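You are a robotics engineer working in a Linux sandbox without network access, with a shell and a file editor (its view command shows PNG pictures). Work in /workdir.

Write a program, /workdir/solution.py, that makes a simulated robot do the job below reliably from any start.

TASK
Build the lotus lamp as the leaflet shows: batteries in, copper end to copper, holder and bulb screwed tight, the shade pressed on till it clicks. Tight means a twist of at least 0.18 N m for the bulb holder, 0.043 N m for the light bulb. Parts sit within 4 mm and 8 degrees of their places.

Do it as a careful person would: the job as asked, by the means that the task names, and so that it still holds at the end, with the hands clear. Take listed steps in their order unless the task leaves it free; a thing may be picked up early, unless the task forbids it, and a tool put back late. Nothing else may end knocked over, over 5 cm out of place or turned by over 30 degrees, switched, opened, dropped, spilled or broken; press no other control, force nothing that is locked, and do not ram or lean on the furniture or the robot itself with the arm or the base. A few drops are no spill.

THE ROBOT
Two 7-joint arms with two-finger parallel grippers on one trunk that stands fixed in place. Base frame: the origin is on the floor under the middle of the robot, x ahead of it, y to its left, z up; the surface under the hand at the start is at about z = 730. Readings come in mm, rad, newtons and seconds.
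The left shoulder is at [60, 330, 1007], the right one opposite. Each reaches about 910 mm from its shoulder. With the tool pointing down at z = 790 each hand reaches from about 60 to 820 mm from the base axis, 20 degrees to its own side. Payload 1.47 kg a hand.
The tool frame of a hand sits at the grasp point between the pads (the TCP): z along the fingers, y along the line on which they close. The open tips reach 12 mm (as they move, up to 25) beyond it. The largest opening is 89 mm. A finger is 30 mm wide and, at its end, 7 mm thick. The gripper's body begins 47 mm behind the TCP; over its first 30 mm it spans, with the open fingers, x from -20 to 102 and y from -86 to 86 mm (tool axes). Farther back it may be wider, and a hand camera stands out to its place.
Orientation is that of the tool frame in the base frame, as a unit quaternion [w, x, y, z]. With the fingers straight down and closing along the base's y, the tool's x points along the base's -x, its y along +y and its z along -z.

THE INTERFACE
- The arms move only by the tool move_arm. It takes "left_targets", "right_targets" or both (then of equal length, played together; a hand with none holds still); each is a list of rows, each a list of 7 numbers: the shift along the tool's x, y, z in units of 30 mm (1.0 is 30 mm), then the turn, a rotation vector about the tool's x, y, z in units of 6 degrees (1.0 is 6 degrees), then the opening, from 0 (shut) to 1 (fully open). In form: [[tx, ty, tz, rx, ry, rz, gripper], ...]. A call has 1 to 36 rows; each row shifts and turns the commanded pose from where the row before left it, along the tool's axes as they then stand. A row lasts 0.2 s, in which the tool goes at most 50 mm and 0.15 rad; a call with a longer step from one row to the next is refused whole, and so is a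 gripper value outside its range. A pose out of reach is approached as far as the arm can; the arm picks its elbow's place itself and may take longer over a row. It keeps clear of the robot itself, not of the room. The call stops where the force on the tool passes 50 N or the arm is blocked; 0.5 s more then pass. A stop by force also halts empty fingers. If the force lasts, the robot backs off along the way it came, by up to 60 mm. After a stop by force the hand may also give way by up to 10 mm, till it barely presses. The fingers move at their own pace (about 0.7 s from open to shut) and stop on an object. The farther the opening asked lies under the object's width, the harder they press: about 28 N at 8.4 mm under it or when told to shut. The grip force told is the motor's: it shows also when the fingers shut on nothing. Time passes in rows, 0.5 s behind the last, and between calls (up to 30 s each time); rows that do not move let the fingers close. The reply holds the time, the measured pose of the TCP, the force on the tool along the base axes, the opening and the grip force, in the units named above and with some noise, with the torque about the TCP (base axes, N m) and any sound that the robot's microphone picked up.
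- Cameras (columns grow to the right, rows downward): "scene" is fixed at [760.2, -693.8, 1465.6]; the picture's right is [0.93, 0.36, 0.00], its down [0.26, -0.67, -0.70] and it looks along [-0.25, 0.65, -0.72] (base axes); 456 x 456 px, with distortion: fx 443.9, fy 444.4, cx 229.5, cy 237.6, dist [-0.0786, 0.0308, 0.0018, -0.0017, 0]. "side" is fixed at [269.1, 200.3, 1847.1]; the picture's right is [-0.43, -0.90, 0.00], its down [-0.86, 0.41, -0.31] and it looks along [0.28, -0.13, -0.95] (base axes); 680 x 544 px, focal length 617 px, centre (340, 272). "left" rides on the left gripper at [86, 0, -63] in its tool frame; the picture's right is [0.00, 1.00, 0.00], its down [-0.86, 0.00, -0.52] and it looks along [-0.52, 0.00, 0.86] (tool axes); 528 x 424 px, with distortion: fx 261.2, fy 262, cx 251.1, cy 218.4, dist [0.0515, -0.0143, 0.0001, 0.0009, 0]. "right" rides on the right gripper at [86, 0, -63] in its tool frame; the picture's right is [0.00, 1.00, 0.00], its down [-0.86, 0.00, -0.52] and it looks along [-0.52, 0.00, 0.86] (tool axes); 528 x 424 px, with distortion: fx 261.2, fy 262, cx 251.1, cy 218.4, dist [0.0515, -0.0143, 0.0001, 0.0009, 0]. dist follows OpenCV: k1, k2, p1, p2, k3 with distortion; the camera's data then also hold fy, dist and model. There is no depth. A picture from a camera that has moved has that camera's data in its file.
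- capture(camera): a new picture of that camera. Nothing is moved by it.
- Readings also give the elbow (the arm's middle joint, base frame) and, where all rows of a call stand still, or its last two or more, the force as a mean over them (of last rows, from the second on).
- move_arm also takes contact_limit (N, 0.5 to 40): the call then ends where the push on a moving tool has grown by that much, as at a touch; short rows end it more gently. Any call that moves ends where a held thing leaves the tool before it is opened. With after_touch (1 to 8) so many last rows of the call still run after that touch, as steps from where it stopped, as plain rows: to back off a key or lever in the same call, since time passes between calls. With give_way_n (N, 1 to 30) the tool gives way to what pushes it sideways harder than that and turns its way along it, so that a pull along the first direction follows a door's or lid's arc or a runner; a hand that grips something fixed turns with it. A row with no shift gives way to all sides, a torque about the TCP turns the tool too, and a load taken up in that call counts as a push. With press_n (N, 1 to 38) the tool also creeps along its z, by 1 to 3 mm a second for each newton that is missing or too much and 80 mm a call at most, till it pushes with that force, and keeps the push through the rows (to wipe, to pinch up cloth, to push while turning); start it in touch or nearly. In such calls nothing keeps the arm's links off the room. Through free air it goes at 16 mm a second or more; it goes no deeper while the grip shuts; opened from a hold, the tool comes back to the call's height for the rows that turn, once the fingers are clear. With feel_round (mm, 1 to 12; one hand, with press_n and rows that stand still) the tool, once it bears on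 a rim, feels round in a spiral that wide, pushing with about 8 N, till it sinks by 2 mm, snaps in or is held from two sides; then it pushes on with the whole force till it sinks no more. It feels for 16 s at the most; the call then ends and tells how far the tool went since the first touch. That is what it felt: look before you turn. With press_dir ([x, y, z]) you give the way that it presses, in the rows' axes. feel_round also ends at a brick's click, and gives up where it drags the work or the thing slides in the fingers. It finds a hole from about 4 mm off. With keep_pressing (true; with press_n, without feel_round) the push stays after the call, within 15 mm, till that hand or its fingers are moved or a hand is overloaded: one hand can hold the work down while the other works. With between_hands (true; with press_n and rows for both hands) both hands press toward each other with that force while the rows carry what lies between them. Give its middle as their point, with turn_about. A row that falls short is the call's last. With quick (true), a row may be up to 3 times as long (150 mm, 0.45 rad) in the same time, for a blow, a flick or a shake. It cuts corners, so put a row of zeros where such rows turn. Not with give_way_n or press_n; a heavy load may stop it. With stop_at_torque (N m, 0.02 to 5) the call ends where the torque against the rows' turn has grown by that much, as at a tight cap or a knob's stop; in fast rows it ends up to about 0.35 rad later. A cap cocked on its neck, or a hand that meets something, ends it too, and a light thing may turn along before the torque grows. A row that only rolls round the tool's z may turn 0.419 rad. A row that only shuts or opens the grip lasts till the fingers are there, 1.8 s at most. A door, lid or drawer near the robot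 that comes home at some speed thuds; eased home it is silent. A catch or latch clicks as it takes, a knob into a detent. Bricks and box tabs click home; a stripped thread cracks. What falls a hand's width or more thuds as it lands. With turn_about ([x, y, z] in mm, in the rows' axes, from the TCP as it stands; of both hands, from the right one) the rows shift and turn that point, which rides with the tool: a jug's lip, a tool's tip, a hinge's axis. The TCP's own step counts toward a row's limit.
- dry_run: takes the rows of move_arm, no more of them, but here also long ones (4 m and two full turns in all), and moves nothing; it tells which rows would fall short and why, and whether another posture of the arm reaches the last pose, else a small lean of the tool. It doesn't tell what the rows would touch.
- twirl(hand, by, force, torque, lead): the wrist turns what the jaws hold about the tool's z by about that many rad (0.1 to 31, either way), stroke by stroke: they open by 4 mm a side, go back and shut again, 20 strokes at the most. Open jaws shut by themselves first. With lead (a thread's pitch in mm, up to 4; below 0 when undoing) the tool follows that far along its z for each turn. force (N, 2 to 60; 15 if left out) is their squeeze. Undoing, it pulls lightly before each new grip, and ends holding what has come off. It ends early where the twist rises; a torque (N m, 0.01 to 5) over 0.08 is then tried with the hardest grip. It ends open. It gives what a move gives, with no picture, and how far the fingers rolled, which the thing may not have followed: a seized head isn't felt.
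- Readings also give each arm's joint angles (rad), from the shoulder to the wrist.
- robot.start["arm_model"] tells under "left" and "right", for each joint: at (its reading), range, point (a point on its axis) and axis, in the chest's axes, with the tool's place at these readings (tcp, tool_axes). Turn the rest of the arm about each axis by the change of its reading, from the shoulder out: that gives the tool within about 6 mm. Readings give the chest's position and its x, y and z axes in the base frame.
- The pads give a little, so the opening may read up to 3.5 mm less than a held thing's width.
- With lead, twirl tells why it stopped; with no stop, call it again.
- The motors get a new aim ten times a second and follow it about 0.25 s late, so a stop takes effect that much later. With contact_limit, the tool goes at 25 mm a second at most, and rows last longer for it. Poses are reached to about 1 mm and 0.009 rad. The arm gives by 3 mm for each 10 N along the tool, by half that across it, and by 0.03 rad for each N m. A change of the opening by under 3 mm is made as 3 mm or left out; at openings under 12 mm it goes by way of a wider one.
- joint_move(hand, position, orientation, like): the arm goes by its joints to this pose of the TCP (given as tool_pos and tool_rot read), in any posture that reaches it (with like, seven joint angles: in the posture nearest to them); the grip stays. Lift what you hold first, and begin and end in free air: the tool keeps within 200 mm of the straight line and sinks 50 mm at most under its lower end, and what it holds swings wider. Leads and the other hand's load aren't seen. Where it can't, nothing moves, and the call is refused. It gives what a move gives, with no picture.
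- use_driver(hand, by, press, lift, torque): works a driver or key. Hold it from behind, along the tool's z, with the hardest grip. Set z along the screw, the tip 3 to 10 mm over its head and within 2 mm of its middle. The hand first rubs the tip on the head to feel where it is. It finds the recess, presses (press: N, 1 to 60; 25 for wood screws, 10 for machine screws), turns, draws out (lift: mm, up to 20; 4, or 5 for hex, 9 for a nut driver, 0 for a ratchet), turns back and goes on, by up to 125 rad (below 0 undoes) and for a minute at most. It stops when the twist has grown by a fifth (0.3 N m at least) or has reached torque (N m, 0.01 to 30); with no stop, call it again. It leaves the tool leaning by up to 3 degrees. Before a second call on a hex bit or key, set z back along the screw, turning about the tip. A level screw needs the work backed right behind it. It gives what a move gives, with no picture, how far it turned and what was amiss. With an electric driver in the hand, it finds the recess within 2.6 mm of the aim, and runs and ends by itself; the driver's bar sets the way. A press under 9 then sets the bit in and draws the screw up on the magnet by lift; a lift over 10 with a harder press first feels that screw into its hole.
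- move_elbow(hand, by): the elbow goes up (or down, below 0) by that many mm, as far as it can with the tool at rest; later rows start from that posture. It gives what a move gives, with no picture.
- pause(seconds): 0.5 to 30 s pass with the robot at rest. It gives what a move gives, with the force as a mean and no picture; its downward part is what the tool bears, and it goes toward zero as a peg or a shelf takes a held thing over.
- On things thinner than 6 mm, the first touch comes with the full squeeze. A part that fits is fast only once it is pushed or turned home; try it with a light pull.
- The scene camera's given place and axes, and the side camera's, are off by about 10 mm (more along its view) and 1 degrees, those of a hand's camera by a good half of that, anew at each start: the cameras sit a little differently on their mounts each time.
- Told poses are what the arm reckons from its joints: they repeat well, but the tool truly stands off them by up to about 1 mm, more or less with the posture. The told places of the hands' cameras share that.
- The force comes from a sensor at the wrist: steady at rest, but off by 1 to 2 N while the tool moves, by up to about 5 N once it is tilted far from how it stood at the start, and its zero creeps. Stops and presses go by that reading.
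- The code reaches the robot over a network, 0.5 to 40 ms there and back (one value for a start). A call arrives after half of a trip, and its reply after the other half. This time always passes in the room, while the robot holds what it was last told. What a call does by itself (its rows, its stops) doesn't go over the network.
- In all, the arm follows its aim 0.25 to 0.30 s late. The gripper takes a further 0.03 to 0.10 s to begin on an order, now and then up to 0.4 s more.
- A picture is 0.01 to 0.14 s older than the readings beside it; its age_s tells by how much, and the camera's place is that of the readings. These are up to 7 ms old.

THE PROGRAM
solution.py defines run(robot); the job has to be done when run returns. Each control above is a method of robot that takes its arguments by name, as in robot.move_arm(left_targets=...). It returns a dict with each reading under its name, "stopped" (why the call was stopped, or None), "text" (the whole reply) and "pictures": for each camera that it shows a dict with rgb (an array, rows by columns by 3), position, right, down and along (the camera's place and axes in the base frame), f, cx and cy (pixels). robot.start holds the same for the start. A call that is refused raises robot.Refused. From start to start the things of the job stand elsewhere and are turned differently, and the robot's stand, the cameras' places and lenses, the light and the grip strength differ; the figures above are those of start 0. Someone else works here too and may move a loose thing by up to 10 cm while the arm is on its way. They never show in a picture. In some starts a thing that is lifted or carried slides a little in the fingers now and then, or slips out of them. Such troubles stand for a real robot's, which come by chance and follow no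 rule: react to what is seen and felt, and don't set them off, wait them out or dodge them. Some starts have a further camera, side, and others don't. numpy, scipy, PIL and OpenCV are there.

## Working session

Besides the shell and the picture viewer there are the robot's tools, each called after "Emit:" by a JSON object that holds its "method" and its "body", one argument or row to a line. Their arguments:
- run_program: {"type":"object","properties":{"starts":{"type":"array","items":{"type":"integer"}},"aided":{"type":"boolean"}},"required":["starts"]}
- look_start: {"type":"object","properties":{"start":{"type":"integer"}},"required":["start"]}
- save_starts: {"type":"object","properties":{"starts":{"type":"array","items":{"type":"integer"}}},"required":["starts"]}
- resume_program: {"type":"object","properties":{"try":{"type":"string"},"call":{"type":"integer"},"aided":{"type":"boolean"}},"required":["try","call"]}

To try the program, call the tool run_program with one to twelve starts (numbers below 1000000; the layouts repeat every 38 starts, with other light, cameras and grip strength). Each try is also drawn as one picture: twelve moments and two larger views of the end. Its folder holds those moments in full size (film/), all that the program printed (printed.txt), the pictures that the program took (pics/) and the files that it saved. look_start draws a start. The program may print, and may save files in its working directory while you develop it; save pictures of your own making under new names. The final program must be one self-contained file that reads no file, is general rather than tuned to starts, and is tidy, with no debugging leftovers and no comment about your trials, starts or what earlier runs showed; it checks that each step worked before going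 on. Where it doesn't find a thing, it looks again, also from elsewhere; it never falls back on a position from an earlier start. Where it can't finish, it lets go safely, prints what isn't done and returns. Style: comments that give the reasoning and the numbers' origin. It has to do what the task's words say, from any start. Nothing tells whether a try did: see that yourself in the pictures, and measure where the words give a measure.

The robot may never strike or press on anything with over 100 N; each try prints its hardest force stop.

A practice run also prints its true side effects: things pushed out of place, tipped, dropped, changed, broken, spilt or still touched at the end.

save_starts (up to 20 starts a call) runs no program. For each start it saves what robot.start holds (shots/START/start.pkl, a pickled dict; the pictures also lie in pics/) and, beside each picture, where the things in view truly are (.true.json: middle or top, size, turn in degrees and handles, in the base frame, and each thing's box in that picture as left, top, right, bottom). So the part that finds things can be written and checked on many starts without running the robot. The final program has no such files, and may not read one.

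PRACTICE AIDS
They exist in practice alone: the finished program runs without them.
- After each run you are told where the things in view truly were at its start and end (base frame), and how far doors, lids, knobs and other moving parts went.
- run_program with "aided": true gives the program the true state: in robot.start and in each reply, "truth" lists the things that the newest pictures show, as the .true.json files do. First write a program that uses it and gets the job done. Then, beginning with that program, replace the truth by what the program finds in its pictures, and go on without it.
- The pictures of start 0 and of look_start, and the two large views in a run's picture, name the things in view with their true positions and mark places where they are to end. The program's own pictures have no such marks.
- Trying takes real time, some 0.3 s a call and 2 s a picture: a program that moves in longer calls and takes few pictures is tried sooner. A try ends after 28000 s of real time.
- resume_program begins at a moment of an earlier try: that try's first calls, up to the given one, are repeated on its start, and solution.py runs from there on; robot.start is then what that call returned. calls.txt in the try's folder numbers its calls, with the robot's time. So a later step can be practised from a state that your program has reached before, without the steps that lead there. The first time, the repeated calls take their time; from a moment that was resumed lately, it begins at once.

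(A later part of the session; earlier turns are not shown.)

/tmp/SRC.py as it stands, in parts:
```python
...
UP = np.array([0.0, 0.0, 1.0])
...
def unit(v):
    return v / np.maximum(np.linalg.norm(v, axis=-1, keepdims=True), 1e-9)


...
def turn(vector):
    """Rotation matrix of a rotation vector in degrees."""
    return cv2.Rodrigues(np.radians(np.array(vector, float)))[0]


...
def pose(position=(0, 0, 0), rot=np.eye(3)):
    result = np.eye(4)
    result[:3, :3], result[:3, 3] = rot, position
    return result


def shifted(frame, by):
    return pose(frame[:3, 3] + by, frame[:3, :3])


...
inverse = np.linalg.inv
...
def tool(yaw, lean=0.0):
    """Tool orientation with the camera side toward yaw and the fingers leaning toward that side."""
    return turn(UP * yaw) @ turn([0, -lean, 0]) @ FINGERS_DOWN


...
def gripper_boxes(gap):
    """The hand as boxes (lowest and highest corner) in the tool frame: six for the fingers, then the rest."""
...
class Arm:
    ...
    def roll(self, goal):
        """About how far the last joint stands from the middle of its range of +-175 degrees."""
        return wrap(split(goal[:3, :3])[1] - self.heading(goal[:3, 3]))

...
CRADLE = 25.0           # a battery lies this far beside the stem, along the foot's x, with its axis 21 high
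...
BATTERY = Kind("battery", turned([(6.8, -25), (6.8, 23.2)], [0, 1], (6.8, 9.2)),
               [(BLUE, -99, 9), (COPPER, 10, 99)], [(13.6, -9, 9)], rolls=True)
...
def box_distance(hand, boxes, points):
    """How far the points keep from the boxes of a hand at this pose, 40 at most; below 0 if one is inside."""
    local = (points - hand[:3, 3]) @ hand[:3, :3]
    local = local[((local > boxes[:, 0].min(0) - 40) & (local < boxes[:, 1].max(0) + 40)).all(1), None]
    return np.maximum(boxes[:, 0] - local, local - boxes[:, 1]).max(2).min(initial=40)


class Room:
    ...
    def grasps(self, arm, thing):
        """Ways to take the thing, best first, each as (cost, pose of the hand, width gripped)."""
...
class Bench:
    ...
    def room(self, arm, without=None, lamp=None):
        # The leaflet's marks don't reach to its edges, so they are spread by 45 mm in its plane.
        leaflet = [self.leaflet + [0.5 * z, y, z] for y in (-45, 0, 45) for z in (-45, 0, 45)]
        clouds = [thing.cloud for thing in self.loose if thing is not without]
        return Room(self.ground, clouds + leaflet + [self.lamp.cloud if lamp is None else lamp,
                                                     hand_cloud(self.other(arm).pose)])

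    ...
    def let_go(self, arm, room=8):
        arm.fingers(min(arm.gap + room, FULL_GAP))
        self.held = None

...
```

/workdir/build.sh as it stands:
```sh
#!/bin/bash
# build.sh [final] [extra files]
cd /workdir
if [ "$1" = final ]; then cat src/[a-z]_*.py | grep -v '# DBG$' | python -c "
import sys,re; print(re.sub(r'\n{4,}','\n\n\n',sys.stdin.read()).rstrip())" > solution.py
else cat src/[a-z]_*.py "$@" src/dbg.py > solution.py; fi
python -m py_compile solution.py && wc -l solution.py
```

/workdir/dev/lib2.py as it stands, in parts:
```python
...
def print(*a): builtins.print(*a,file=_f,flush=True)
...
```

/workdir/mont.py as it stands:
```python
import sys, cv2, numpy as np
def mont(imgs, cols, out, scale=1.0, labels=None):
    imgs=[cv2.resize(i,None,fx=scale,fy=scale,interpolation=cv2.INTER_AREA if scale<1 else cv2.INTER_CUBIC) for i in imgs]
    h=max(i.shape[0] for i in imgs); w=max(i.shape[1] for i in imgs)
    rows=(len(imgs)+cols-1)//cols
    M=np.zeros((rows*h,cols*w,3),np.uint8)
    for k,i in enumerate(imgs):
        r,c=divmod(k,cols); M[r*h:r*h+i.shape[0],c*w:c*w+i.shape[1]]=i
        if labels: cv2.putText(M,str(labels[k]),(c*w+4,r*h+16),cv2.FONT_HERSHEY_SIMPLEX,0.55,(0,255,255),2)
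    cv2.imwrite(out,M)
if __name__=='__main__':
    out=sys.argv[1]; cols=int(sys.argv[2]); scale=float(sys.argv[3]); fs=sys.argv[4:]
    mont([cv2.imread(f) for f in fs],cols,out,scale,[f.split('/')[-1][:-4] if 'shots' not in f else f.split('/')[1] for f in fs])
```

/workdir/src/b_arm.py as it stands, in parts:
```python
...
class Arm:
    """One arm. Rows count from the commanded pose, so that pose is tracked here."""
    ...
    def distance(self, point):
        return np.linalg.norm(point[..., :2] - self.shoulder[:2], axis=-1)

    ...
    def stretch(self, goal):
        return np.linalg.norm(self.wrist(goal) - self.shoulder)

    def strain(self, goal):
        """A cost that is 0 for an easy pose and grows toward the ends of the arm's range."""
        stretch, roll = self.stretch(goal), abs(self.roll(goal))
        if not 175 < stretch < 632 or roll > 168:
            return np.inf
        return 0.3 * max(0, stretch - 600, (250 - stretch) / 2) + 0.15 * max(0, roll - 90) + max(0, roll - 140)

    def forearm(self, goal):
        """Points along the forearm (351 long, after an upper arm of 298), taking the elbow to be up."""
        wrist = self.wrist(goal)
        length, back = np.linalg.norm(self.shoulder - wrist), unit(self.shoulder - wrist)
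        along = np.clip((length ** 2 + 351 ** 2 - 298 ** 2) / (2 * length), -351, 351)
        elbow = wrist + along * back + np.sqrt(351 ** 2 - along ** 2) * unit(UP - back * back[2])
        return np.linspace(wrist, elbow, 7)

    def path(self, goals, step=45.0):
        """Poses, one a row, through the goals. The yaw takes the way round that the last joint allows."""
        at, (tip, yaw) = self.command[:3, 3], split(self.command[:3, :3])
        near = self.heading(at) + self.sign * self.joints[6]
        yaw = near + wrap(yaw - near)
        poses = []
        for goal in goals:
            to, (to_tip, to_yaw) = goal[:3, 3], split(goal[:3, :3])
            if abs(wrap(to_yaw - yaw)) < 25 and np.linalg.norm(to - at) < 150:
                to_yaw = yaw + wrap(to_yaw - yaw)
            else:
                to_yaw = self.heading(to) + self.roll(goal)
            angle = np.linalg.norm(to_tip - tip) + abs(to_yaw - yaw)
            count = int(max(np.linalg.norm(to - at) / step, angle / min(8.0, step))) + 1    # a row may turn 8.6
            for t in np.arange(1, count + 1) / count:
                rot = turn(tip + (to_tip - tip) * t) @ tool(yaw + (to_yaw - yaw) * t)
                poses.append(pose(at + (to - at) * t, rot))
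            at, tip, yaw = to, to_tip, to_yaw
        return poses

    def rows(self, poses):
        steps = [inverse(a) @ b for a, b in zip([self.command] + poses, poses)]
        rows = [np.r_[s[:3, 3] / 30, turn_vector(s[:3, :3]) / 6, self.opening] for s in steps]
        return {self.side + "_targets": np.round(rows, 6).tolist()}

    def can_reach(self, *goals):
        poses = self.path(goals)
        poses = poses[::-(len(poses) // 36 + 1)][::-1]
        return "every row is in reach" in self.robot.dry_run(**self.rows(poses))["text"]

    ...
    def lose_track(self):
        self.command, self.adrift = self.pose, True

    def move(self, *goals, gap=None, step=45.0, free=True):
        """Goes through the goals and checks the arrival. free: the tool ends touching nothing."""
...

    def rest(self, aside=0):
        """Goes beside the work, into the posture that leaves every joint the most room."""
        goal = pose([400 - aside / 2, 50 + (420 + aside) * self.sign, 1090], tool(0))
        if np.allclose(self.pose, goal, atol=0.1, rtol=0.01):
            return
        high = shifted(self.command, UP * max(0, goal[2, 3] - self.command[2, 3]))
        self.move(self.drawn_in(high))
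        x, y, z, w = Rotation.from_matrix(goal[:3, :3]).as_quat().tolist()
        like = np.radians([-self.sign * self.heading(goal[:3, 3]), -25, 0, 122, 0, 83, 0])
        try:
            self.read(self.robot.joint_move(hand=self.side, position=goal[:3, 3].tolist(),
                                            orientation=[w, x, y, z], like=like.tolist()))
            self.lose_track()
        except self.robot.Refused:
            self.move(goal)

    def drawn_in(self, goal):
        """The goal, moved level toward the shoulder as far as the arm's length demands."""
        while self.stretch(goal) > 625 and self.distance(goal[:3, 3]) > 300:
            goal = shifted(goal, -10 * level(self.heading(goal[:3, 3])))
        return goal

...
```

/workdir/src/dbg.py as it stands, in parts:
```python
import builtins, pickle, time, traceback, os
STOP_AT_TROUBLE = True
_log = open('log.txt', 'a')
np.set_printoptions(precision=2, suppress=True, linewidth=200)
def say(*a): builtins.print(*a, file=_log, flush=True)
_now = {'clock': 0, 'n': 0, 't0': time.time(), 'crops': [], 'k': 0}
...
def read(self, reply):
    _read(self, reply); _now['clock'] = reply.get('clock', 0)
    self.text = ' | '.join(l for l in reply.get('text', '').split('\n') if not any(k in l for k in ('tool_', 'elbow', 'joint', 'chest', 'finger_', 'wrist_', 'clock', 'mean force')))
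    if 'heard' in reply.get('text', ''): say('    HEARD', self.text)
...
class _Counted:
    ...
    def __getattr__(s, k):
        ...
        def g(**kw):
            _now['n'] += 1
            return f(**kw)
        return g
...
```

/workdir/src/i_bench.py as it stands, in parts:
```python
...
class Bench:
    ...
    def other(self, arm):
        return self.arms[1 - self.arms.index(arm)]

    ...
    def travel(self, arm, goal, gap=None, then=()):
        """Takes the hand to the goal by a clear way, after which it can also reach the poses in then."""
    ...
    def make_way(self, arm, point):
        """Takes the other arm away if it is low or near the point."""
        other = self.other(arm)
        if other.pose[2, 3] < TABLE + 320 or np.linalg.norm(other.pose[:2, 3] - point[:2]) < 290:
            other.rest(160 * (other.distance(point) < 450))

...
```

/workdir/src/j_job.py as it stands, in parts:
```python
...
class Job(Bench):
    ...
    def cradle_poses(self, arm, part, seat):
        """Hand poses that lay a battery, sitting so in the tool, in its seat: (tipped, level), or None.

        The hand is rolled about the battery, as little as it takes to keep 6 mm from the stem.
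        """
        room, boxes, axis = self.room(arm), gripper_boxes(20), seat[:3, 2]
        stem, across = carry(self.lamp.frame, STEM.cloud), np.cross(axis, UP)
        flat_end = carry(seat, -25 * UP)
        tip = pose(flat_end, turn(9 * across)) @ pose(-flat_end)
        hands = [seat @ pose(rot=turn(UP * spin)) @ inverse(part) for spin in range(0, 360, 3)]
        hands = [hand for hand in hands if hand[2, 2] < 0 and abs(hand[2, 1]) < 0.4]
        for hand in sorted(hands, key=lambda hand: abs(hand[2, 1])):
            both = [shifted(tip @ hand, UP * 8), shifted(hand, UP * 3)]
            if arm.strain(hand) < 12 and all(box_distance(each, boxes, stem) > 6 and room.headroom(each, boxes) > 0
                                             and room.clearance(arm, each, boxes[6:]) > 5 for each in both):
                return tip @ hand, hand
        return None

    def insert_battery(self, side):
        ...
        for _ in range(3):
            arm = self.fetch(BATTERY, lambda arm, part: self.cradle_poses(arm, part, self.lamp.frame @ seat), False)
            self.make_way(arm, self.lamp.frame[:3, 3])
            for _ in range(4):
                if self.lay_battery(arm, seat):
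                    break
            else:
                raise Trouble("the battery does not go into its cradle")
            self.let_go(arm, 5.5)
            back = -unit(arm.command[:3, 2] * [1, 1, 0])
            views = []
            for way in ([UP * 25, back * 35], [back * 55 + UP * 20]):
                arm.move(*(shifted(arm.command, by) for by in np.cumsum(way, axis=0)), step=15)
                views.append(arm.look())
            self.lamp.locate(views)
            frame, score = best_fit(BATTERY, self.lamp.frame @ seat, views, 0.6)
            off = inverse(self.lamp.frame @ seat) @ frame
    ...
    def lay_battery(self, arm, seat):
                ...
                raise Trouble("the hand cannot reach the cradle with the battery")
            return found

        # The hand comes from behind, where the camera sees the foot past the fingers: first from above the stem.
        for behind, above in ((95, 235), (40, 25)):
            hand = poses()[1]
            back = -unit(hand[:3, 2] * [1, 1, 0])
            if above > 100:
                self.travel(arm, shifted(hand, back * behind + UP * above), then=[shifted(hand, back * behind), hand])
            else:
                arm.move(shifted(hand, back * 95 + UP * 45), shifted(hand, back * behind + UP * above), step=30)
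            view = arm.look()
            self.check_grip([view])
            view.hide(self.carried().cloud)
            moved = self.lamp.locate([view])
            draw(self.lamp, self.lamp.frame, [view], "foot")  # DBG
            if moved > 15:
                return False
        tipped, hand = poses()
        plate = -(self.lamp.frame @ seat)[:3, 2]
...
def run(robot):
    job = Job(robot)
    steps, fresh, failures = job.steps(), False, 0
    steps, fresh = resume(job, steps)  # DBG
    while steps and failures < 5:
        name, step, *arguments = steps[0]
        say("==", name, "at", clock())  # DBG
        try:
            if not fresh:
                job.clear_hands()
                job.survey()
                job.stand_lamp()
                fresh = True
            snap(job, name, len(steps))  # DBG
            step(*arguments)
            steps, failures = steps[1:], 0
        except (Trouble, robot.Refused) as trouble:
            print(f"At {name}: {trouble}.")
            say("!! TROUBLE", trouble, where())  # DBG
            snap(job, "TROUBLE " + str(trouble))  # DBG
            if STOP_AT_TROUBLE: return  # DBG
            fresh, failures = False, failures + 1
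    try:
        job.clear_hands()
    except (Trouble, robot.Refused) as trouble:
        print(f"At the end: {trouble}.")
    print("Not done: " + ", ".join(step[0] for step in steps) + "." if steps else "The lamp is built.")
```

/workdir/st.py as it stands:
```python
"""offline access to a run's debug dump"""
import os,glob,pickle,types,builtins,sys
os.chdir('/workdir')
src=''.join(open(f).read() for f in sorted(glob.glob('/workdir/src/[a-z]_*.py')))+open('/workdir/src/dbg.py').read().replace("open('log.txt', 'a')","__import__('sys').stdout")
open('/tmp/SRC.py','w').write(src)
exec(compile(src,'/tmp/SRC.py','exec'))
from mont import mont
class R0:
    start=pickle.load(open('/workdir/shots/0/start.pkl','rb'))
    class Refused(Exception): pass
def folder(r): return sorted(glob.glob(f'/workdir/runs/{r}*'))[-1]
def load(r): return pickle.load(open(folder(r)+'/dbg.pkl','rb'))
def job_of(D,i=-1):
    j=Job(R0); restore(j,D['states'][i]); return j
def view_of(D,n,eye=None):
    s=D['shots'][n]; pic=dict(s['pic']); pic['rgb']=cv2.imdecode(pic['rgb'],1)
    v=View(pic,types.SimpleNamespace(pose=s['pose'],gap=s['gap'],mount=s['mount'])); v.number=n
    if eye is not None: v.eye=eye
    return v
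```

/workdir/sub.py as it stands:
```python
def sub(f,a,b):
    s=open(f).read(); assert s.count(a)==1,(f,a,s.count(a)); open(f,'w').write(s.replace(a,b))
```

View /workdir/v.png

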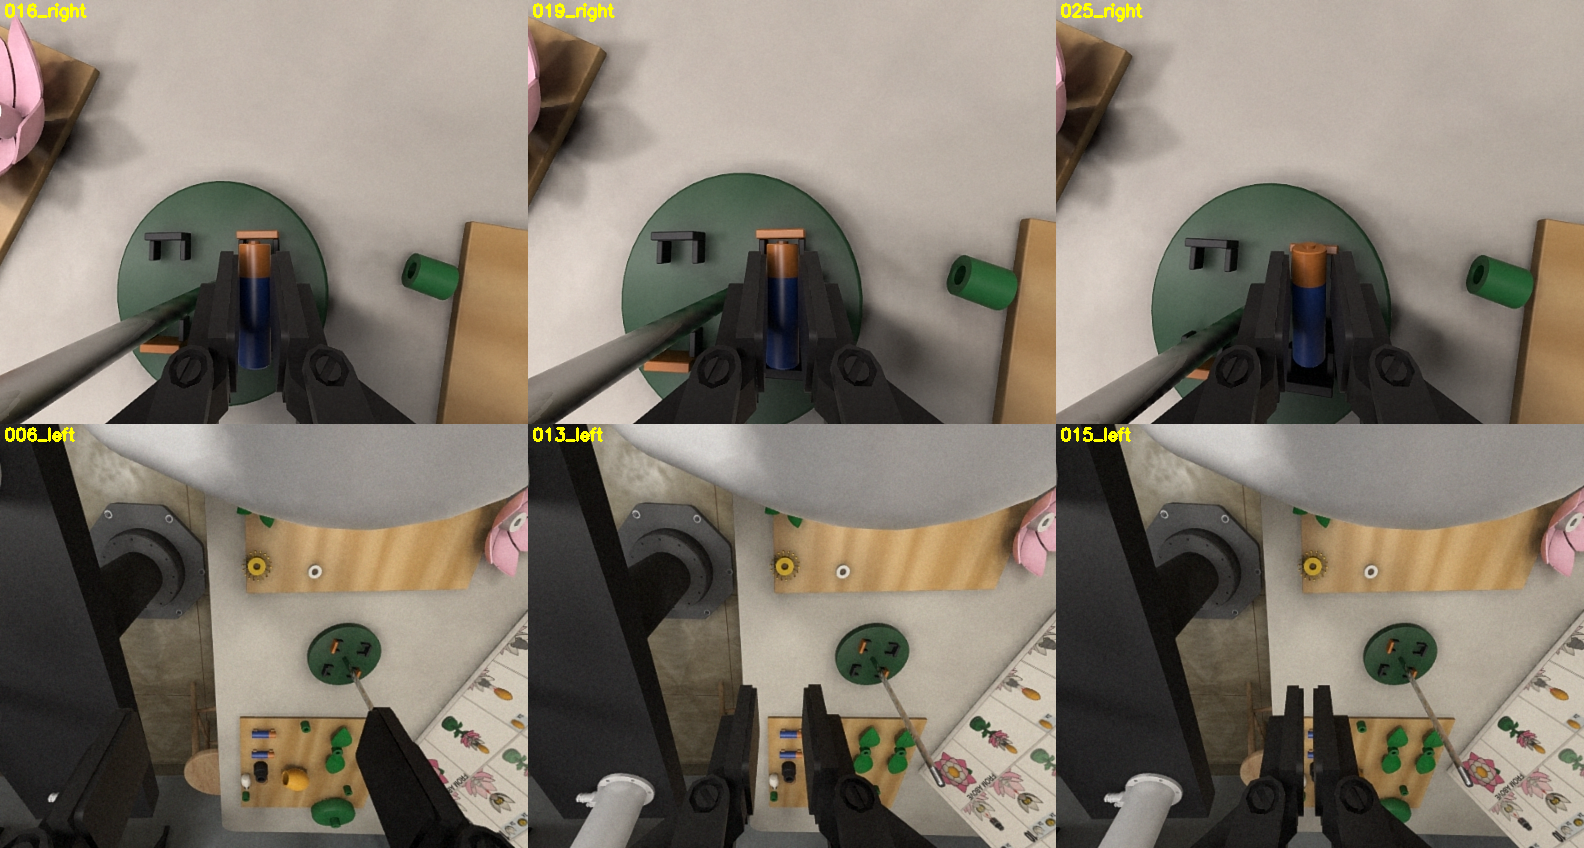

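```bash
cd /workdir && python - <<'EOF'
from sub import sub
f='src/j_job.py'
sub(f,"as little as it takes to keep 6 mm from the stem.","as little as it takes to keep 3.5 mm from the stem.")
sub(f,"room, boxes, axis = self.room(arm), gripper_boxes(20), seat[:3, 2]","room, boxes, axis = self.room(arm), gripper_boxes(14), seat[:3, 2]")
sub(f,"box_distance(each, boxes, stem) > 6 and","box_distance(each, boxes, stem) > 3.5 and")
sub(f,"self.let_go(arm, 5.5)","self.let_go(arm, 4.5)")
EOF
cat > t21.py <<'EOF'
from st import *
j=job_of(pickle.load(open('/tmp/s0.pkl','rb')))
th=[t for t in j.loose if t.kind is BATTERY][0]
for side in (1,-1):
  seat=j.lamp.frame@pose([0, side*CRADLE, 21], turn([0, -90*side, 0]))
  for arm in j.arms:
    n=0
    for c,h,w in itertools.islice(j.room(arm,th).grasps(arm,th),60):
        part=inverse(h)@th.frame; r=j.cradle_poses(arm,part,seat)
        if r is not None:
            print(side,arm.side,round(c,1),h[:3,3],h[:3,2],part[:3,3],part[:3,2],r[1][2,1],r[1][:3,2],arm.roll(r[1])); n+=1
            if n>2: break
EOF
time python t21.py
```

```text
1 left 28.6 [ 396.47 -118.48  766.59] [-0.74 -0.09 -0.67] [-9.67  0.   24.88] [-0.67 -0.   -0.74] 0.2923717047227366 [ 0.37 -0.68 -0.64] -8.8576741826449
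1 left 29.7 [ 399.4  -113.58  767.28] [-0.64 -0.2  -0.74] [-4.63  0.   28.84] [-0.74 -0.   -0.67] 0.22495105434386473 [ 0.34 -0.6  -0.72] -11.423819909164393
1 left 29.7 [ 400.24 -117.77  767.28] [-0.67 -0.07 -0.74] [-4.63  0.   28.84] [-0.74 -0.   -0.67] 0.24192189559966734 [ 0.33 -0.61 -0.72] -11.086823665428739
1 right 20.9 [ 377.73 -117.95  767.66] [ 0.59  0.05 -0.81] [-9.6  -0.   23.82] [ 0.81 -0.    0.59] -0.3255681544571565 [-0.59  0.25 -0.76] 80.59251817435961
1 right 22.6 [ 378.6  -122.2   767.66] [ 0.56  0.19 -0.81] [-9.6   0.   23.82] [0.81 0.   0.59] -0.29237170472273677 [-0.58  0.27 -0.77] 81.25231767446638
1 right 23.4 [ 374.9  -118.55  767.28] [ 0.67  0.07 -0.74] [-9.63 -0.   24.34] [0.74 0.   0.67] -0.27563735581699905 [-0.61  0.35 -0.71] 80.9187235347606
-1 left 14.0 [ 378.6  -122.2   767.66] [ 0.56  0.19 -0.81] [-9.6   0.   23.82] [0.81 0.   0.59] -0.2923717047227362 [ 0.58 -0.27 -0.77] -13.767175277755712
-1 left 14.1 [ 377.73 -117.95  767.66] [ 0.59  0.05 -0.81] [-9.6  -0.   23.82] [ 0.81 -0.    0.59] -0.3255681544571566 [ 0.59 -0.25 -0.76] -14.324948509333922
-1 left 15.4 [ 375.76 -122.74  767.28] [ 0.64  0.2  -0.74] [-9.63 -0.   24.34] [0.74 0.   0.67] -0.29237170472273616 [ 0.62 -0.34 -0.71] -14.842387887296042
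-1 right 20.9 [ 377.73 -117.95  767.66] [ 0.59  0.05 -0.81] [-9.6  -0.   23.82] [ 0.81 -0.    0.59] -0.3255681544571566 [ 0.59 -0.25 -0.76] -101.19747512208306
-1 right 22.6 [ 378.6  -122.2   767.66] [ 0.56  0.19 -0.81] [-9.6   0.   23.82] [0.81 0.   0.59] -0.2923717047227362 [ 0.58 -0.27 -0.77] -100.52506056355858
-1 right 23.4 [ 374.9  -118.55  767.28] [ 0.67  0.07 -0.74] [-9.63 -0.   24.34] [0.74 0.   0.67] -0.27563735581699905 [ 0.61 -0.35 -0.71] -101.45462302526647
real	0m2.809s
user	0m2.926s
sys	0m0.044s
```

```bash
cd /workdir && ./build.sh
```

```text
1780 solution.py
```

Emit:
{"method": "run_program", "body": {
  "starts": [0]
}}

```text
start 0: the program ran to its end; ended at 78 s after 50 calls; force stops 0; side effects: none; picture: runs/028_start0/film.png
truly, at the start (base frame, mm): lamp foot middle [555.0, 79.0, 844.0], turned 114.0 degrees; battery middle [384.0, -119.0, 743.0], turned -78.0 degrees; battery middle [397.0, -182.0, 743.0], turned -78.0 degrees; foot cover middle [619.0, -357.0, 756.0], turned 93.0 degrees; stem sleeve middle [601.0, -263.0, 744.0], turned 143.0 degrees; leaf pair middle [657.0, -90.0, 743.0], turned 23.0 degrees; stem sleeve middle [452.0, -219.0, 744.0], turned -13.0 degrees; leaf pair middle [667.0, -179.0, 743.0], turned -168.0 degrees; stem sleeve middle [606.0, -17.0, 738.0], turned -177.0 degrees; calyx middle [466.0, 348.0, 743.0], turned 173.0 degrees; large petal tier middle [658.0, 482.0, 752.0], turned -62.0 degrees; spacer middle [508.0, 541.0, 740.0], turned 50.0 degrees; medium petal tier middle [593.0, 257.0, 757.0], turned 151.0 degrees; spacer middle [377.0, 260.0, 740.0], turned -16.0 degrees; small petal tier middle [368.0, 474.0, 758.0], turned -39.0 degrees; stamen crown middle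 [460.0, 267.0, 741.0], turned -97.0 degrees
truly, at the end (base frame, mm): lamp foot middle [642.0, 73.0, 844.0], turned 114.0 degrees; battery middle [384.0, -119.0, 743.0], turned -78.0 degrees; battery middle [397.0, -182.0, 743.0], turned -78.0 degrees; foot cover middle [619.0, -357.0, 756.0], turned 93.0 degrees; stem sleeve middle [601.0, -263.0, 744.0], turned 143.0 degrees; leaf pair middle [657.0, -90.0, 743.0], turned 23.0 degrees; stem sleeve middle [452.0, -219.0, 744.0], turned -13.0 degrees; leaf pair middle [667.0, -179.0, 743.0], turned -168.0 degrees; stem sleeve middle [606.0, -17.0, 738.0], turned -177.0 degrees; calyx middle [466.0, 348.0, 743.0], turned 173.0 degrees; large petal tier middle [658.0, 482.0, 752.0], turned -62.0 degrees; spacer middle [508.0, 541.0, 740.0], turned 50.0 degrees; medium petal tier middle [593.0, 257.0, 757.0], turned 151.0 degrees; spacer middle [377.0, 260.0, 740.0], turned -16.0 degrees; small petal tier middle [368.0, 474.0, 758.0], turned -39.0 degrees; stamen crown middle [460.0, 267.0, 741.0], turned -97.0 degrees
At the first battery: the fingers did not close on the lamp.
```

```bash
cd /workdir && cat > lg.sh <<'EOF'
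#!/bin/bash
# lg.sh [run prefix] : log of the newest (or named) run without the survey's list
d=$(ls -d /workdir/runs/${1}* | tail -1); echo $d; grep -v '^   [a-z]' $d/log.txt | cut -c1-${W:-190}
EOF
chmod +x lg.sh; ./lg.sh
```

```text
/workdir/runs/028_start0
== the first battery at 0 s, call 0, real 0
  mount [-1.92 -6.36  4.81 -0.07  0.1  -0.35]
  mount [-3.19  4.18  7.4   0.69  0.67  0.13]
    lamp 0.83 [555.8   78.49 730.  ] 24.4 [ 0.01 -0.01]
  stand [555.8   78.49 730.  ] 24 -> [438.  74. 730.] -43
    lamp 0.83 [556.45  77.73 730.  ] 24.5 [ 0.65 -0.76]
    grasp left [556.42  77.81 961.79] [ 0. -0. -1.] 1 -59
    gap 0.0
!! TROUBLE the fingers did not close on the lamp ['stand_lamp:1415']
end 78 s, call 50, real 57
```

View /workdir/runs/028_start0/film.png

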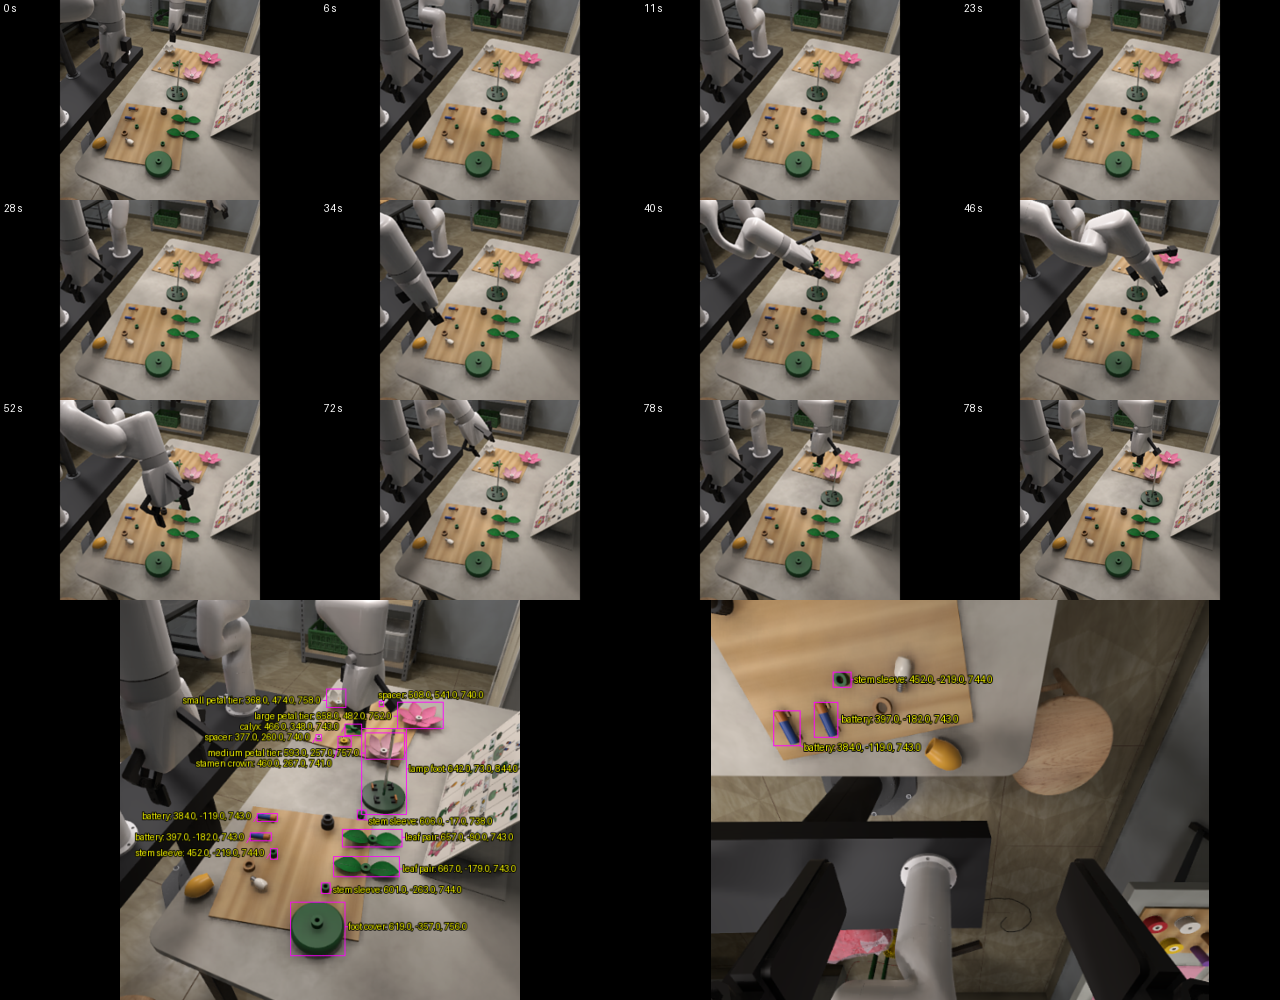

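```bash
cd /workdir && tail -14 runs/028_start0/calls.txt; ls runs/028_start0/film; sed -n 41,56p runs/027_start0/calls.txt
```

```text
37 51.7 s move_arm
38 51.7 s capture
39 52.7 s move_arm
40 54.6 s joint_move
41 66.2 s dry_run
42 68.8 s move_arm
43 68.8 s capture
44 68.9 s dry_run
45 71.1 s move_arm
46 71.1 s capture
47 71.6 s dry_run
48 73.4 s move_arm
49 76.4 s move_arm
50 77.7 s move_arm
00_0s.png
01_6s.png
02_11s.png
03_23s.png
04_28s.png
05_34s.png
06_40s.png
07_46s.png
08_52s.png
09_72s.png
10_78s.png
11_78s.png
41 66.0 s dry_run
42 68.5 s move_arm
43 68.5 s capture
44 68.7 s dry_run
45 70.9 s move_arm
46 70.9 s capture
47 71.5 s dry_run
48 73.2 s move_arm
49 76.2 s move_arm
50 77.8 s move_arm
51 80.0 s move_arm
52 84.0 s move_arm
53 86.1 s move_arm
54 88.3 s move_arm
55 89.5 s move_arm
56 90.9 s move_arm
```

```bash
cd /workdir && python - <<'EOF'
from sub import sub
sub('src/j_job.py','if STOP_AT_TROUBLE: return','if enough(): return')
sub('src/dbg.py','STOP_AT_TROUBLE = True\n','''MAX_TROUBLES = 3
def enough():
    _now['k'] += 1
    return _now['k'] >= MAX_TROUBLES
''')
EOF
./build.sh
```

```text
1783 solution.py
```

Emit:
{"method": "run_program", "body": {
  "starts": [0]
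}}

```text
start 0: the program ran to its end; ended at 304 s after 230 calls; force stops 0; side effects: lotus cell0 is still touched; picture: runs/029_start0/film.png
truly, at the start (base frame, mm): lamp foot middle [555.0, 79.0, 844.0], turned 114.0 degrees; battery middle [384.0, -119.0, 743.0], turned -78.0 degrees; battery middle [397.0, -182.0, 743.0], turned -78.0 degrees; foot cover middle [619.0, -357.0, 756.0], turned 93.0 degrees; stem sleeve middle [601.0, -263.0, 744.0], turned 143.0 degrees; leaf pair middle [657.0, -90.0, 743.0], turned 23.0 degrees; stem sleeve middle [452.0, -219.0, 744.0], turned -13.0 degrees; leaf pair middle [667.0, -179.0, 743.0], turned -168.0 degrees; stem sleeve middle [606.0, -17.0, 738.0], turned -177.0 degrees; calyx middle [466.0, 348.0, 743.0], turned 173.0 degrees; large petal tier middle [658.0, 482.0, 752.0], turned -62.0 degrees; spacer middle [508.0, 541.0, 740.0], turned 50.0 degrees; medium petal tier middle [593.0, 257.0, 757.0], turned 151.0 degrees; spacer middle [377.0, 260.0, 740.0], turned -16.0 degrees; small petal tier middle [368.0, 474.0, 758.0], turned -39.0 degrees; stamen crown middle [460.0, 267.0, 741.0], turned -97.0 degrees
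truly, at the end (base frame, mm): lamp foot middle [432.0, 79.0, 844.0], turned 43.0 degrees; battery middle [389.0, -370.0, 1068.0], turned -86.0 degrees; battery middle [396.0, -181.0, 743.0], turned -79.0 degrees; foot cover middle [618.0, -357.0, 756.0], turned 93.0 degrees; stem sleeve middle [600.0, -262.0, 744.0], turned 143.0 degrees; leaf pair middle [657.0, -90.0, 743.0], turned 22.0 degrees; stem sleeve middle [452.0, -218.0, 744.0], turned -13.0 degrees; leaf pair middle [667.0, -178.0, 743.0], turned -168.0 degrees; stem sleeve middle [606.0, -17.0, 738.0], turned -177.0 degrees; calyx middle [466.0, 348.0, 743.0], turned 173.0 degrees; large petal tier middle [658.0, 482.0, 752.0], turned -62.0 degrees; spacer middle [508.0, 541.0, 740.0], turned 50.0 degrees; medium petal tier middle [593.0, 257.0, 757.0], turned 151.0 degrees; spacer middle [377.0, 260.0, 740.0], turned -16.0 degrees; small petal tier middle [368.0, 474.0, 758.0], turned -39.0 degrees; stamen crown middle [460.0, 267.0, 741.0], turned -97.0 degrees
At the first battery: the right hand cannot get there.
At the first battery: the right hand cannot get there.
At the first battery: the right hand cannot get there.
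```

```bash
cd /workdir && ./lg.sh
```

```text
/workdir/runs/029_start0
== the first battery at 0 s, call 0, real 0
  mount [-1.41 -7.36  4.85 -0.14 -0.01 -0.32]
  mount [-2.52  3.89  8.03  0.72  0.56  0.11]
    lamp 0.83 [556.44  78.73 730.  ] 24.3 [ 0.   -0.01]
  stand [556.44  78.73 730.  ] 24 -> [432.  76. 730.] -42
    lamp 0.84 [556.94  77.41 730.  ] 24.3 [ 0.5  -1.31]
    grasp left [556.96  77.46 972.79] [-0. -0. -1.] 1 -58
    gap 7.6
    lifted [  0.   -0.5 -12.4] [557.9  77.6 987.5]
    lamp 0.86 [432.68  78.77 730.  ] -46.6 [0.68 2.77]
    copper 1 {1: np.float32(0.0444927), -1: np.float32(1.2583531)}
    inspect 0.9 [ 383.65 -118.4   742.55] [0.98 0.2  0.  ] [-0.27  0.32 -0.14]
    grasp right [ 377.74 -117.37  767.66] [ 0.59  0.05 -0.81] -21 in part [-24.83  -4.38  -6.46] [0.8  0.14 0.59]
    last look 0.93 [ 0.17 -0.1   0.07]
    gap 13.9 28.3 [-0.3  0.2  0.5]
    NO ROUTE right [ 548.73   60.3  1009.63] [ 22.98 -11.    10.2  158.48 -91.67  14.78 107.89]
    NO ROUTE right [ 548.73   60.3  1009.63] [ -5.33 -26.3   -1.09 121.93  -0.52  84.22  -6.19]
!! TROUBLE the right hand cannot get there ['insert_battery:1458', 'lay_battery:1494', 'travel:1156']
== the first battery at 119 s, call 85, real 96
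    lamp 0.87 [432.88  78.56 730.  ] -46.6 [ 0.2  -0.21]
  stand [432.88  78.56 730.  ] -47 -> [432.88  78.56 730.  ] -47
    lamp 0.87 [432.52  79.11 730.  ] -46.7 [-0.37  0.55]
    copper 1 {1: np.float32(0.023638599), -1: np.float32(1.2543505)}
    inspect 0.91 [ 384.11 -117.6   742.35] [ 0.98  0.2  -0.  ] [-0.36  0.42 -0.67]
    grasp right [ 375.19 -117.16  767.28] [ 0.67  0.07 -0.74] -21 in part [-24.65  -4.35  -9.58] [0.73 0.13 0.67]
    last look 0.91 [ 0.12 -0.08  0.06]
    gap 13.9 27.9 [-0.1  0.2  0.7]
    NO ROUTE right [ 544.8    46.94 1009.83] [  23.2   -11.52   13.29  159.28 -107.09   18.79  125.82]
    NO ROUTE right [ 544.8    46.94 1009.83] [ -5.33 -26.13  -1.2  121.7   -0.29  84.4   -6.19]
!! TROUBLE the right hand cannot get there ['insert_battery:1458', 'lay_battery:1494', 'travel:1156']
== the first battery at 213 s, call 157, real 175
    lamp 0.87 [433.01  78.65 730.  ] -46.6 [ 0.49 -0.46]
  stand [433.01  78.65 730.  ] -47 -> [433.01  78.65 730.  ] -47
    lamp 0.86 [432.89  78.9  730.  ] -46.6 [-0.12  0.26]
    copper 1 {1: np.float32(0.047749676), -1: np.float32(1.0901992)}
    inspect 0.89 [ 385.   -117.82  742.55] [0.98 0.19 0.01] [-0.32  0.35 -0.31]
    grasp right [ 378.98 -116.75  767.65] [ 0.59  0.04 -0.8 ] -21 in part [-24.85  -4.38  -6.47] [0.8  0.14 0.59]
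    last look 0.92 [ 0.3  -0.01  0.05]
    gap 13.9 28.0 [ 0.  -0.1  0.4]
    NO ROUTE right [ 549.14   60.48 1009.83] [ 23.38   7.22  40.39 154.53  87.49 -35.29 -43.72]
    NO ROUTE right [ 549.14   60.48 1009.83] [ 103.02  -13.29  -96.2    93.39  166.67  -85.03 -172.17]
!! TROUBLE the right hand cannot get there ['insert_battery:1458', 'lay_battery:1494', 'travel:1156']
end 304 s, call 230, real 255
```

```bash
cd /workdir && tail -22 runs/029_start0/calls.txt; python - <<'EOF'
import pickle,numpy as np
np.set_printoptions(precision=2,suppress=True,linewidth=170)
s=pickle.load(open('shots/0/start.pkl','rb'))
m=s['arm_model']['right']
for k,v in m.items(): print(k,v)
EOF
```

```text
208 284.1 s dry_run
209 286.4 s move_arm
210 286.4 s capture
211 286.9 s dry_run
212 289.0 s move_arm
213 289.1 s capture
214 289.9 s dry_run
215 292.4 s move_arm
216 292.4 s capture
217 293.4 s move_arm
218 295.2 s move_arm
219 296.5 s move_arm
220 297.7 s move_arm
221 298.9 s move_arm
222 299.6 s dry_run
223 299.6 s dry_run
224 299.7 s dry_run
225 301.6 s move_arm
226 304.1 s move_arm
227 304.5 s dry_run
228 304.5 s dry_run
229 304.5 s dry_run
at [1.36886, -0.60179, -0.78138, 2.1005, -0.41172, 1.50133, -2.42793]
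range [[-3.05433, 3.05433], [-2.02458, 2.05949], [-3.05433, 3.05433], [-0.05236, 3.15905], [-3.05433, 3.05433], [-1.65806, 3.10669], [-3.05433, 3.05433]]
point [[60.0, -330.0, 0.0], [60.0, -330.0, 0.0], [26.7, -492.5, 241.5], [69.1, -469.8, 262.6], [351.4, -266.3, 309.6], [351.4, -266.3, 309.6], [408.8, -216.6, 212.6]]
axis [[0.0, 0.0, 1.0], [-0.9797, 0.2005, 0.0], [-0.1135, -0.5546, 0.8243], [-0.5792, 0.7111, 0.3987], [0.754, 0.6532, -0.0697], [-0.6548, 0.7558, -0.0005], [0.0001, -0.0006, -1.0]]
slides [False, False, False, False, False, False, False]
tcp [408.9, -216.7, 62.8]
tool_axes [[-1.0, -0.0003, -0.0001], [-0.0003, 1.0, -0.0006], [0.0001, -0.0006, -1.0]]
```

```bash
cd /workdir && python - <<'EOF'
import pickle,numpy as np,glob
np.set_printoptions(precision=3,suppress=True,linewidth=170)
for f in sorted(glob.glob('shots/*/start.pkl'))[::4]:
    s=pickle.load(open(f,'rb'))
    print(f,s['chest position'],np.array(s['chest axes'])[0],s['arm_model']['left']['point'][0],s['left_tool_pos'],s['right_tool_pos'], list(s['pictures']))
print(s['arm_model']['left'])
EOF
```

```text
shots/0/start.pkl [0.1, 0.1, 1006.8] [1. 0. 0.] [60.0, 330.0, 0.0] [482.7, 228.8, 1000.6] [408.7, -216.4, 1070.0] ['scene', 'right', 'left', 'side']
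shots/12/start.pkl [-0.0, 0.0, 1006.8] [1. 0. 0.] [60.0, 330.0, 0.0] [470.0, 393.0, 1035.9] [458.4, -61.1, 1021.5] ['scene', 'right', 'left', 'side']
shots/16/start.pkl [0.0, 0.0, 1007.0] [1. 0. 0.] [60.0, 330.0, 0.0] [457.5, 67.4, 996.1] [434.0, -253.6, 1025.8] ['scene', 'right', 'left', 'side']
shots/2/start.pkl [0.0, 0.0, 1007.2] [1. 0. 0.] [60.0, 330.0, 0.0] [427.8, 176.4, 1023.3] [438.4, -147.9, 987.7] ['scene', 'right', 'left', 'side']
shots/23/start.pkl [0.1, 0.1, 1006.9] [1. 0. 0.] [60.0, 330.0, 0.0] [386.5, 254.3, 1086.1] [456.9, -72.8, 1029.3] ['scene', 'right', 'left', 'side']
shots/27/start.pkl [-0.2, -0.0, 1007.0] [1. 0. 0.] [60.0, 330.0, 0.0] [433.8, 161.1, 1070.2] [404.0, -226.2, 1053.8] ['scene', 'right', 'left', 'side']
shots/30/start.pkl [-0.1, 0.1, 1007.0] [1. 0. 0.] [60.0, 330.0, 0.0] [375.0, 111.8, 1077.5] [433.9, -301.2, 1038.2] ['scene', 'right', 'left', 'side']
shots/34/start.pkl [-0.1, 0.1, 1007.0] [1. 0. 0.] [60.0, 330.0, 0.0] [489.3, 213.0, 976.9] [407.1, -220.0, 1086.6] ['scene', 'right', 'left', 'side']
shots/4/start.pkl [-0.1, -0.0, 1007.0] [1. 0. 0.] [60.0, 330.0, 0.0] [441.7, 137.7, 982.0] [424.1, -186.1, 1055.1] ['scene', 'right', 'left', 'side']
shots/8/start.pkl [0.1, -0.1, 1007.1] [1. 0. 0.] [60.0, 330.0, 0.0] [397.5, 237.7, 1082.9] [567.1, -263.7, 1008.3] ['scene', 'right', 'left', 'side']
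{'at': [0.62256, -0.45396, -0.27384, 2.12546, -0.1199, 1.45613, -2.75169], 'range': [[-3.05433, 3.05433], [-2.02458, 2.05949], [-3.05433, 3.05433], [-0.05236, 3.15905], [-3.05433, 3.05433], [-1.65806, 3.10669], [-3.05433, 3.05433]], 'point': [[60.0, 330.0, 0.0], [60.0, 330.0, 0.0], [-44.4, 404.9, 263.3], [0.8, 390.0, 285.5], [327.3, 266.2, 322.7], [327.3, 266.2, 322.7], [397.6, 237.3, 225.7]], 'axis': [[0.0, 0.0, -1.0], [0.5832, 0.8124, 0.0], [0.3563, -0.2558, -0.8987], [0.3639, 0.9238, -0.1186], [-0.9192, 0.3768, 0.1144], [0.3793, 0.9253, 0.0002], [-0.0001, -0.0002, 1.0]], 'slides': [False, False, False, False, False, False, False], 'tcp': [397.6, 237.4, 75.9], 'tool_axes': [[-1.0, -0.0009, -0.0001], [-0.0009, 1.0, 0.0002], [0.0001, 0.0002, -1.0]]}
```

```bash
cd /workdir && python - <<'EOF'
from sub import sub
import re
f='src/b_arm.py'
s=open(f).read()
a=s.index('    def rest(self, aside=0):'); b=s.index('    def drawn_in(')
s=s[:a]+'''    def pose_at(self, joints):
        """The tool's pose at these joint angles, by the arm's model."""
        model, frame = self.robot.start["arm_model"][self.side], pose(self.shoulder * UP)
        for angle, point, axis in zip(joints - np.degrees(model["at"]), model["point"], model["axis"]):
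            frame = frame @ pose(point, turn(angle * np.array(axis))) @ pose(-np.array(point))
        return frame @ pose(model["tcp"], np.transpose(model["tool_axes"]))

    def rest(self, aside=0):
        """Goes up and beside the work (aside: degrees farther out), into the posture that leaves each joint most room."""
        posture = np.array([-15 - 7 * self.sign - aside, -26, 0, 122, 0, 84, 0])
        if abs(posture - self.joints).max() < 5:
            return
        self.move(self.drawn_in(shifted(self.command, UP * max(0, 1090 - self.command[2, 3]))))
        # Turning a flipped wrist back swings the tool widely, which joint_move allows only in stages.
        flipped = self.joints[5] < 10 or abs(self.joints[4]) > 110
        for joints in np.linspace(self.joints, posture, 5 if flipped else 2)[1:]:
            goal = self.pose_at(joints)
            x, y, z, w = Rotation.from_matrix(goal[:3, :3]).as_quat().tolist()
            self.read(self.robot.joint_move(hand=self.side, position=goal[:3, 3].tolist(),
                                            orientation=[w, x, y, z], like=np.radians(joints).tolist()))
            self.lose_track()

'''+s[b:]
open(f,'w').write(s)
sub(f,'''        return 0.3 * max(0, stretch - 600, (250 - stretch) / 2) + 0.15 * max(0, roll - 90) + max(0, roll - 140)
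''','''        # Where the tool comes into line with the forearm, the wrist may flip over.
        reach = unit(self.wrist(goal) - self.shoulder)
        bend = np.arctan2(goal[:3, 2] @ unit(reach * reach[2] - UP), goal[:3, 2] @ reach) - self.fold(stretch)
        return (0.3 * max(0, stretch - 600, (250 - stretch) / 2) + 0.15 * max(0, roll - 90) + max(0, roll - 140)
                + 0.5 * max(0, 20 - np.degrees(bend)))

    @staticmethod
    def fold(stretch):
        """The angle in rad between the forearm (351 long, after an upper arm of 298) and the line to the shoulder."""
        return np.arccos(np.clip((stretch ** 2 + 351 ** 2 - 298 ** 2) / (2 * stretch * 351), -1, 1))
''')
s=open(f).read()
a=s.index('    def forearm(self'); b=s.index('    def path(')
s=s[:a]+'''    def forearm(self, goal):
        """Points along the forearm, taking the elbow to be up."""
        wrist, fold = self.wrist(goal), self.fold(self.stretch(goal))
        back = unit(self.shoulder - wrist)
        return np.linspace(wrist, wrist + 351 * (np.cos(fold) * back + np.sin(fold) * unit(UP - back * back[2])), 7)

'''+s[b:]
open(f,'w').write(s)
sub(f,'''        return "every row is in reach" in self.robot.dry_run(**self.rows(poses))["text"]''','''        verdict = self.robot.dry_run(**self.rows(poses))["text"]
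        if "every row is in reach" not in verdict: say("      dry:", len(poses), verdict[:260].replace(chr(10), " "))  # DBG
        return "every row is in reach" in verdict''')
sub('src/i_bench.py','other.rest(160 * (other.distance(point) < 450))','other.rest(28 * (other.distance(point) < 450))')
sub('src/j_job.py','''                self.travel(arm, shifted(hand, back * behind + UP * above), then=[shifted(hand, back * behind), hand])
            else:
                arm.move(shifted(hand, back * 95 + UP * 45), shifted(hand, back * behind + UP * above), step=30)
''','''                self.travel(arm, arm.drawn_in(shifted(hand, back * behind + UP * above)))
            else:
                self.travel(arm, arm.drawn_in(shifted(hand, back * 100 + UP * 50)), then=[hand])
                arm.move(shifted(hand, back * behind + UP * above), step=30)
''')
sub('src/dbg.py','''            _now['n'] += 1
            return f(**kw)''','''            r = f(**kw)
            _now['n'] += 1
            return r''')
EOF
./build.sh; cat > t22.py <<'EOF'
from st import *
for a in (Arm(R0,'left'),Arm(R0,'right')):
    print(a.pose_at(a.joints)-a.pose)
    for aside in (0,28): g=a.pose_at(np.array([-15 - 7 * a.sign - aside, -26, 0, 122, 0, 84, 0])); print(g[:3,3],g[:3,0],g[:3,2],a.strain(g))
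    for d in (300,380,500,650):
        print(d,[round(a.strain(pose(a.shoulder*[1,1,0]+[d,0,767],tool(0,l))),1) for l in (-20,0,15,30,45,60)])
EOF
python t22.py
```

```text
1800 solution.py
[[-0.   -0.    0.    0.15]
 [-0.    0.    0.    0.1 ]
 [-0.    0.   -0.   -0.09]
 [ 0.    0.    0.    0.  ]]
[ 378.47  458.76 1087.78] [ 0.93  0.37 -0.  ] [-0.  0. -1.] 0.0
[ 280.75  593.2  1087.78] [ 0.64  0.77 -0.  ] [-0. -0. -1.] 0.0
300 [0.0, np.float64(3.9), inf, inf, inf, inf]
380 [0.0, 0.0, np.float64(4.3), np.float64(25.6), np.float64(44.2), np.float64(36.8)]
500 [0.0, 0.0, 0.0, np.float64(12.2), np.float64(26.3), np.float64(39.8)]
650 [inf, 0.0, 0.0, np.float64(3.9), np.float64(16.7), np.float64(28.6)]
[[ 0.    0.   -0.    0.36]
 [ 0.   -0.   -0.   -0.78]
 [ 0.   -0.    0.   -0.44]
 [ 0.    0.    0.    0.  ]]
[ 400.01 -377.71 1087.84] [ 0.99 -0.14 -0.  ] [-0.  0. -1.] 0.0
[ 337.81 -531.75 1087.84] [ 0.81 -0.59 -0.  ] [-0.  0. -1.] 0.0
300 [0.0, np.float64(3.9), inf, inf, inf, inf]
380 [0.0, 0.0, np.float64(4.3), np.float64(25.6), np.float64(44.2), np.float64(36.8)]
500 [0.0, 0.0, 0.0, np.float64(12.2), np.float64(26.3), np.float64(39.8)]
650 [inf, 0.0, 0.0, np.float64(3.9), np.float64(16.7), np.float64(28.6)]
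```

Emit:
{"method": "run_program", "body": {
  "starts": [0]
}}

```text
start 0: the program ran to its end; ended at 385 s after 251 calls; force stops 0; side effects: lotus cell1 is still touched; picture: runs/030_start0/film.png
truly, at the start (base frame, mm): lamp foot middle [555.0, 79.0, 844.0], turned 114.0 degrees; battery middle [384.0, -119.0, 743.0], turned -78.0 degrees; battery middle [397.0, -182.0, 743.0], turned -78.0 degrees; foot cover middle [619.0, -357.0, 756.0], turned 93.0 degrees; stem sleeve middle [601.0, -263.0, 744.0], turned 143.0 degrees; leaf pair middle [657.0, -90.0, 743.0], turned 23.0 degrees; stem sleeve middle [452.0, -219.0, 744.0], turned -13.0 degrees; leaf pair middle [667.0, -179.0, 743.0], turned -168.0 degrees; stem sleeve middle [606.0, -17.0, 738.0], turned -177.0 degrees; calyx middle [466.0, 348.0, 743.0], turned 173.0 degrees; large petal tier middle [658.0, 482.0, 752.0], turned -62.0 degrees; spacer middle [508.0, 541.0, 740.0], turned 50.0 degrees; medium petal tier middle [593.0, 257.0, 757.0], turned 151.0 degrees; spacer middle [377.0, 260.0, 740.0], turned -16.0 degrees; small petal tier middle [368.0, 474.0, 758.0], turned -39.0 degrees; stamen crown middle [460.0, 267.0, 741.0], turned -97.0 degrees
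truly, at the end (base frame, mm): lamp foot middle [429.0, 80.0, 844.0], turned 52.0 degrees; battery middle [444.0, 99.0, 751.0], turned 52.0 degrees; battery middle [491.0, 74.0, 785.0], turned 53.0 degrees; foot cover middle [618.0, -356.0, 756.0], turned 93.0 degrees; stem sleeve middle [600.0, -262.0, 744.0], turned 143.0 degrees; leaf pair middle [657.0, -89.0, 743.0], turned 22.0 degrees; stem sleeve middle [452.0, -218.0, 744.0], turned -13.0 degrees; leaf pair middle [667.0, -178.0, 743.0], turned -168.0 degrees; stem sleeve middle [606.0, -17.0, 738.0], turned -177.0 degrees; calyx middle [466.0, 348.0, 743.0], turned 173.0 degrees; large petal tier middle [658.0, 482.0, 752.0], turned -62.0 degrees; spacer middle [508.0, 541.0, 740.0], turned 50.0 degrees; medium petal tier middle [593.0, 257.0, 757.0], turned 151.0 degrees; spacer middle [377.0, 260.0, 740.0], turned -16.0 degrees; small petal tier middle [368.0, 474.0, 758.0], turned -39.0 degrees; stamen crown middle [460.0, 267.0, 741.0], turned -97.0 degrees
At the first battery: the right hand did not arrive (out of reach).
At the first battery: the hand cannot reach the cradle with the battery.
At the first battery: the right hand did not arrive (out of reach).
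```

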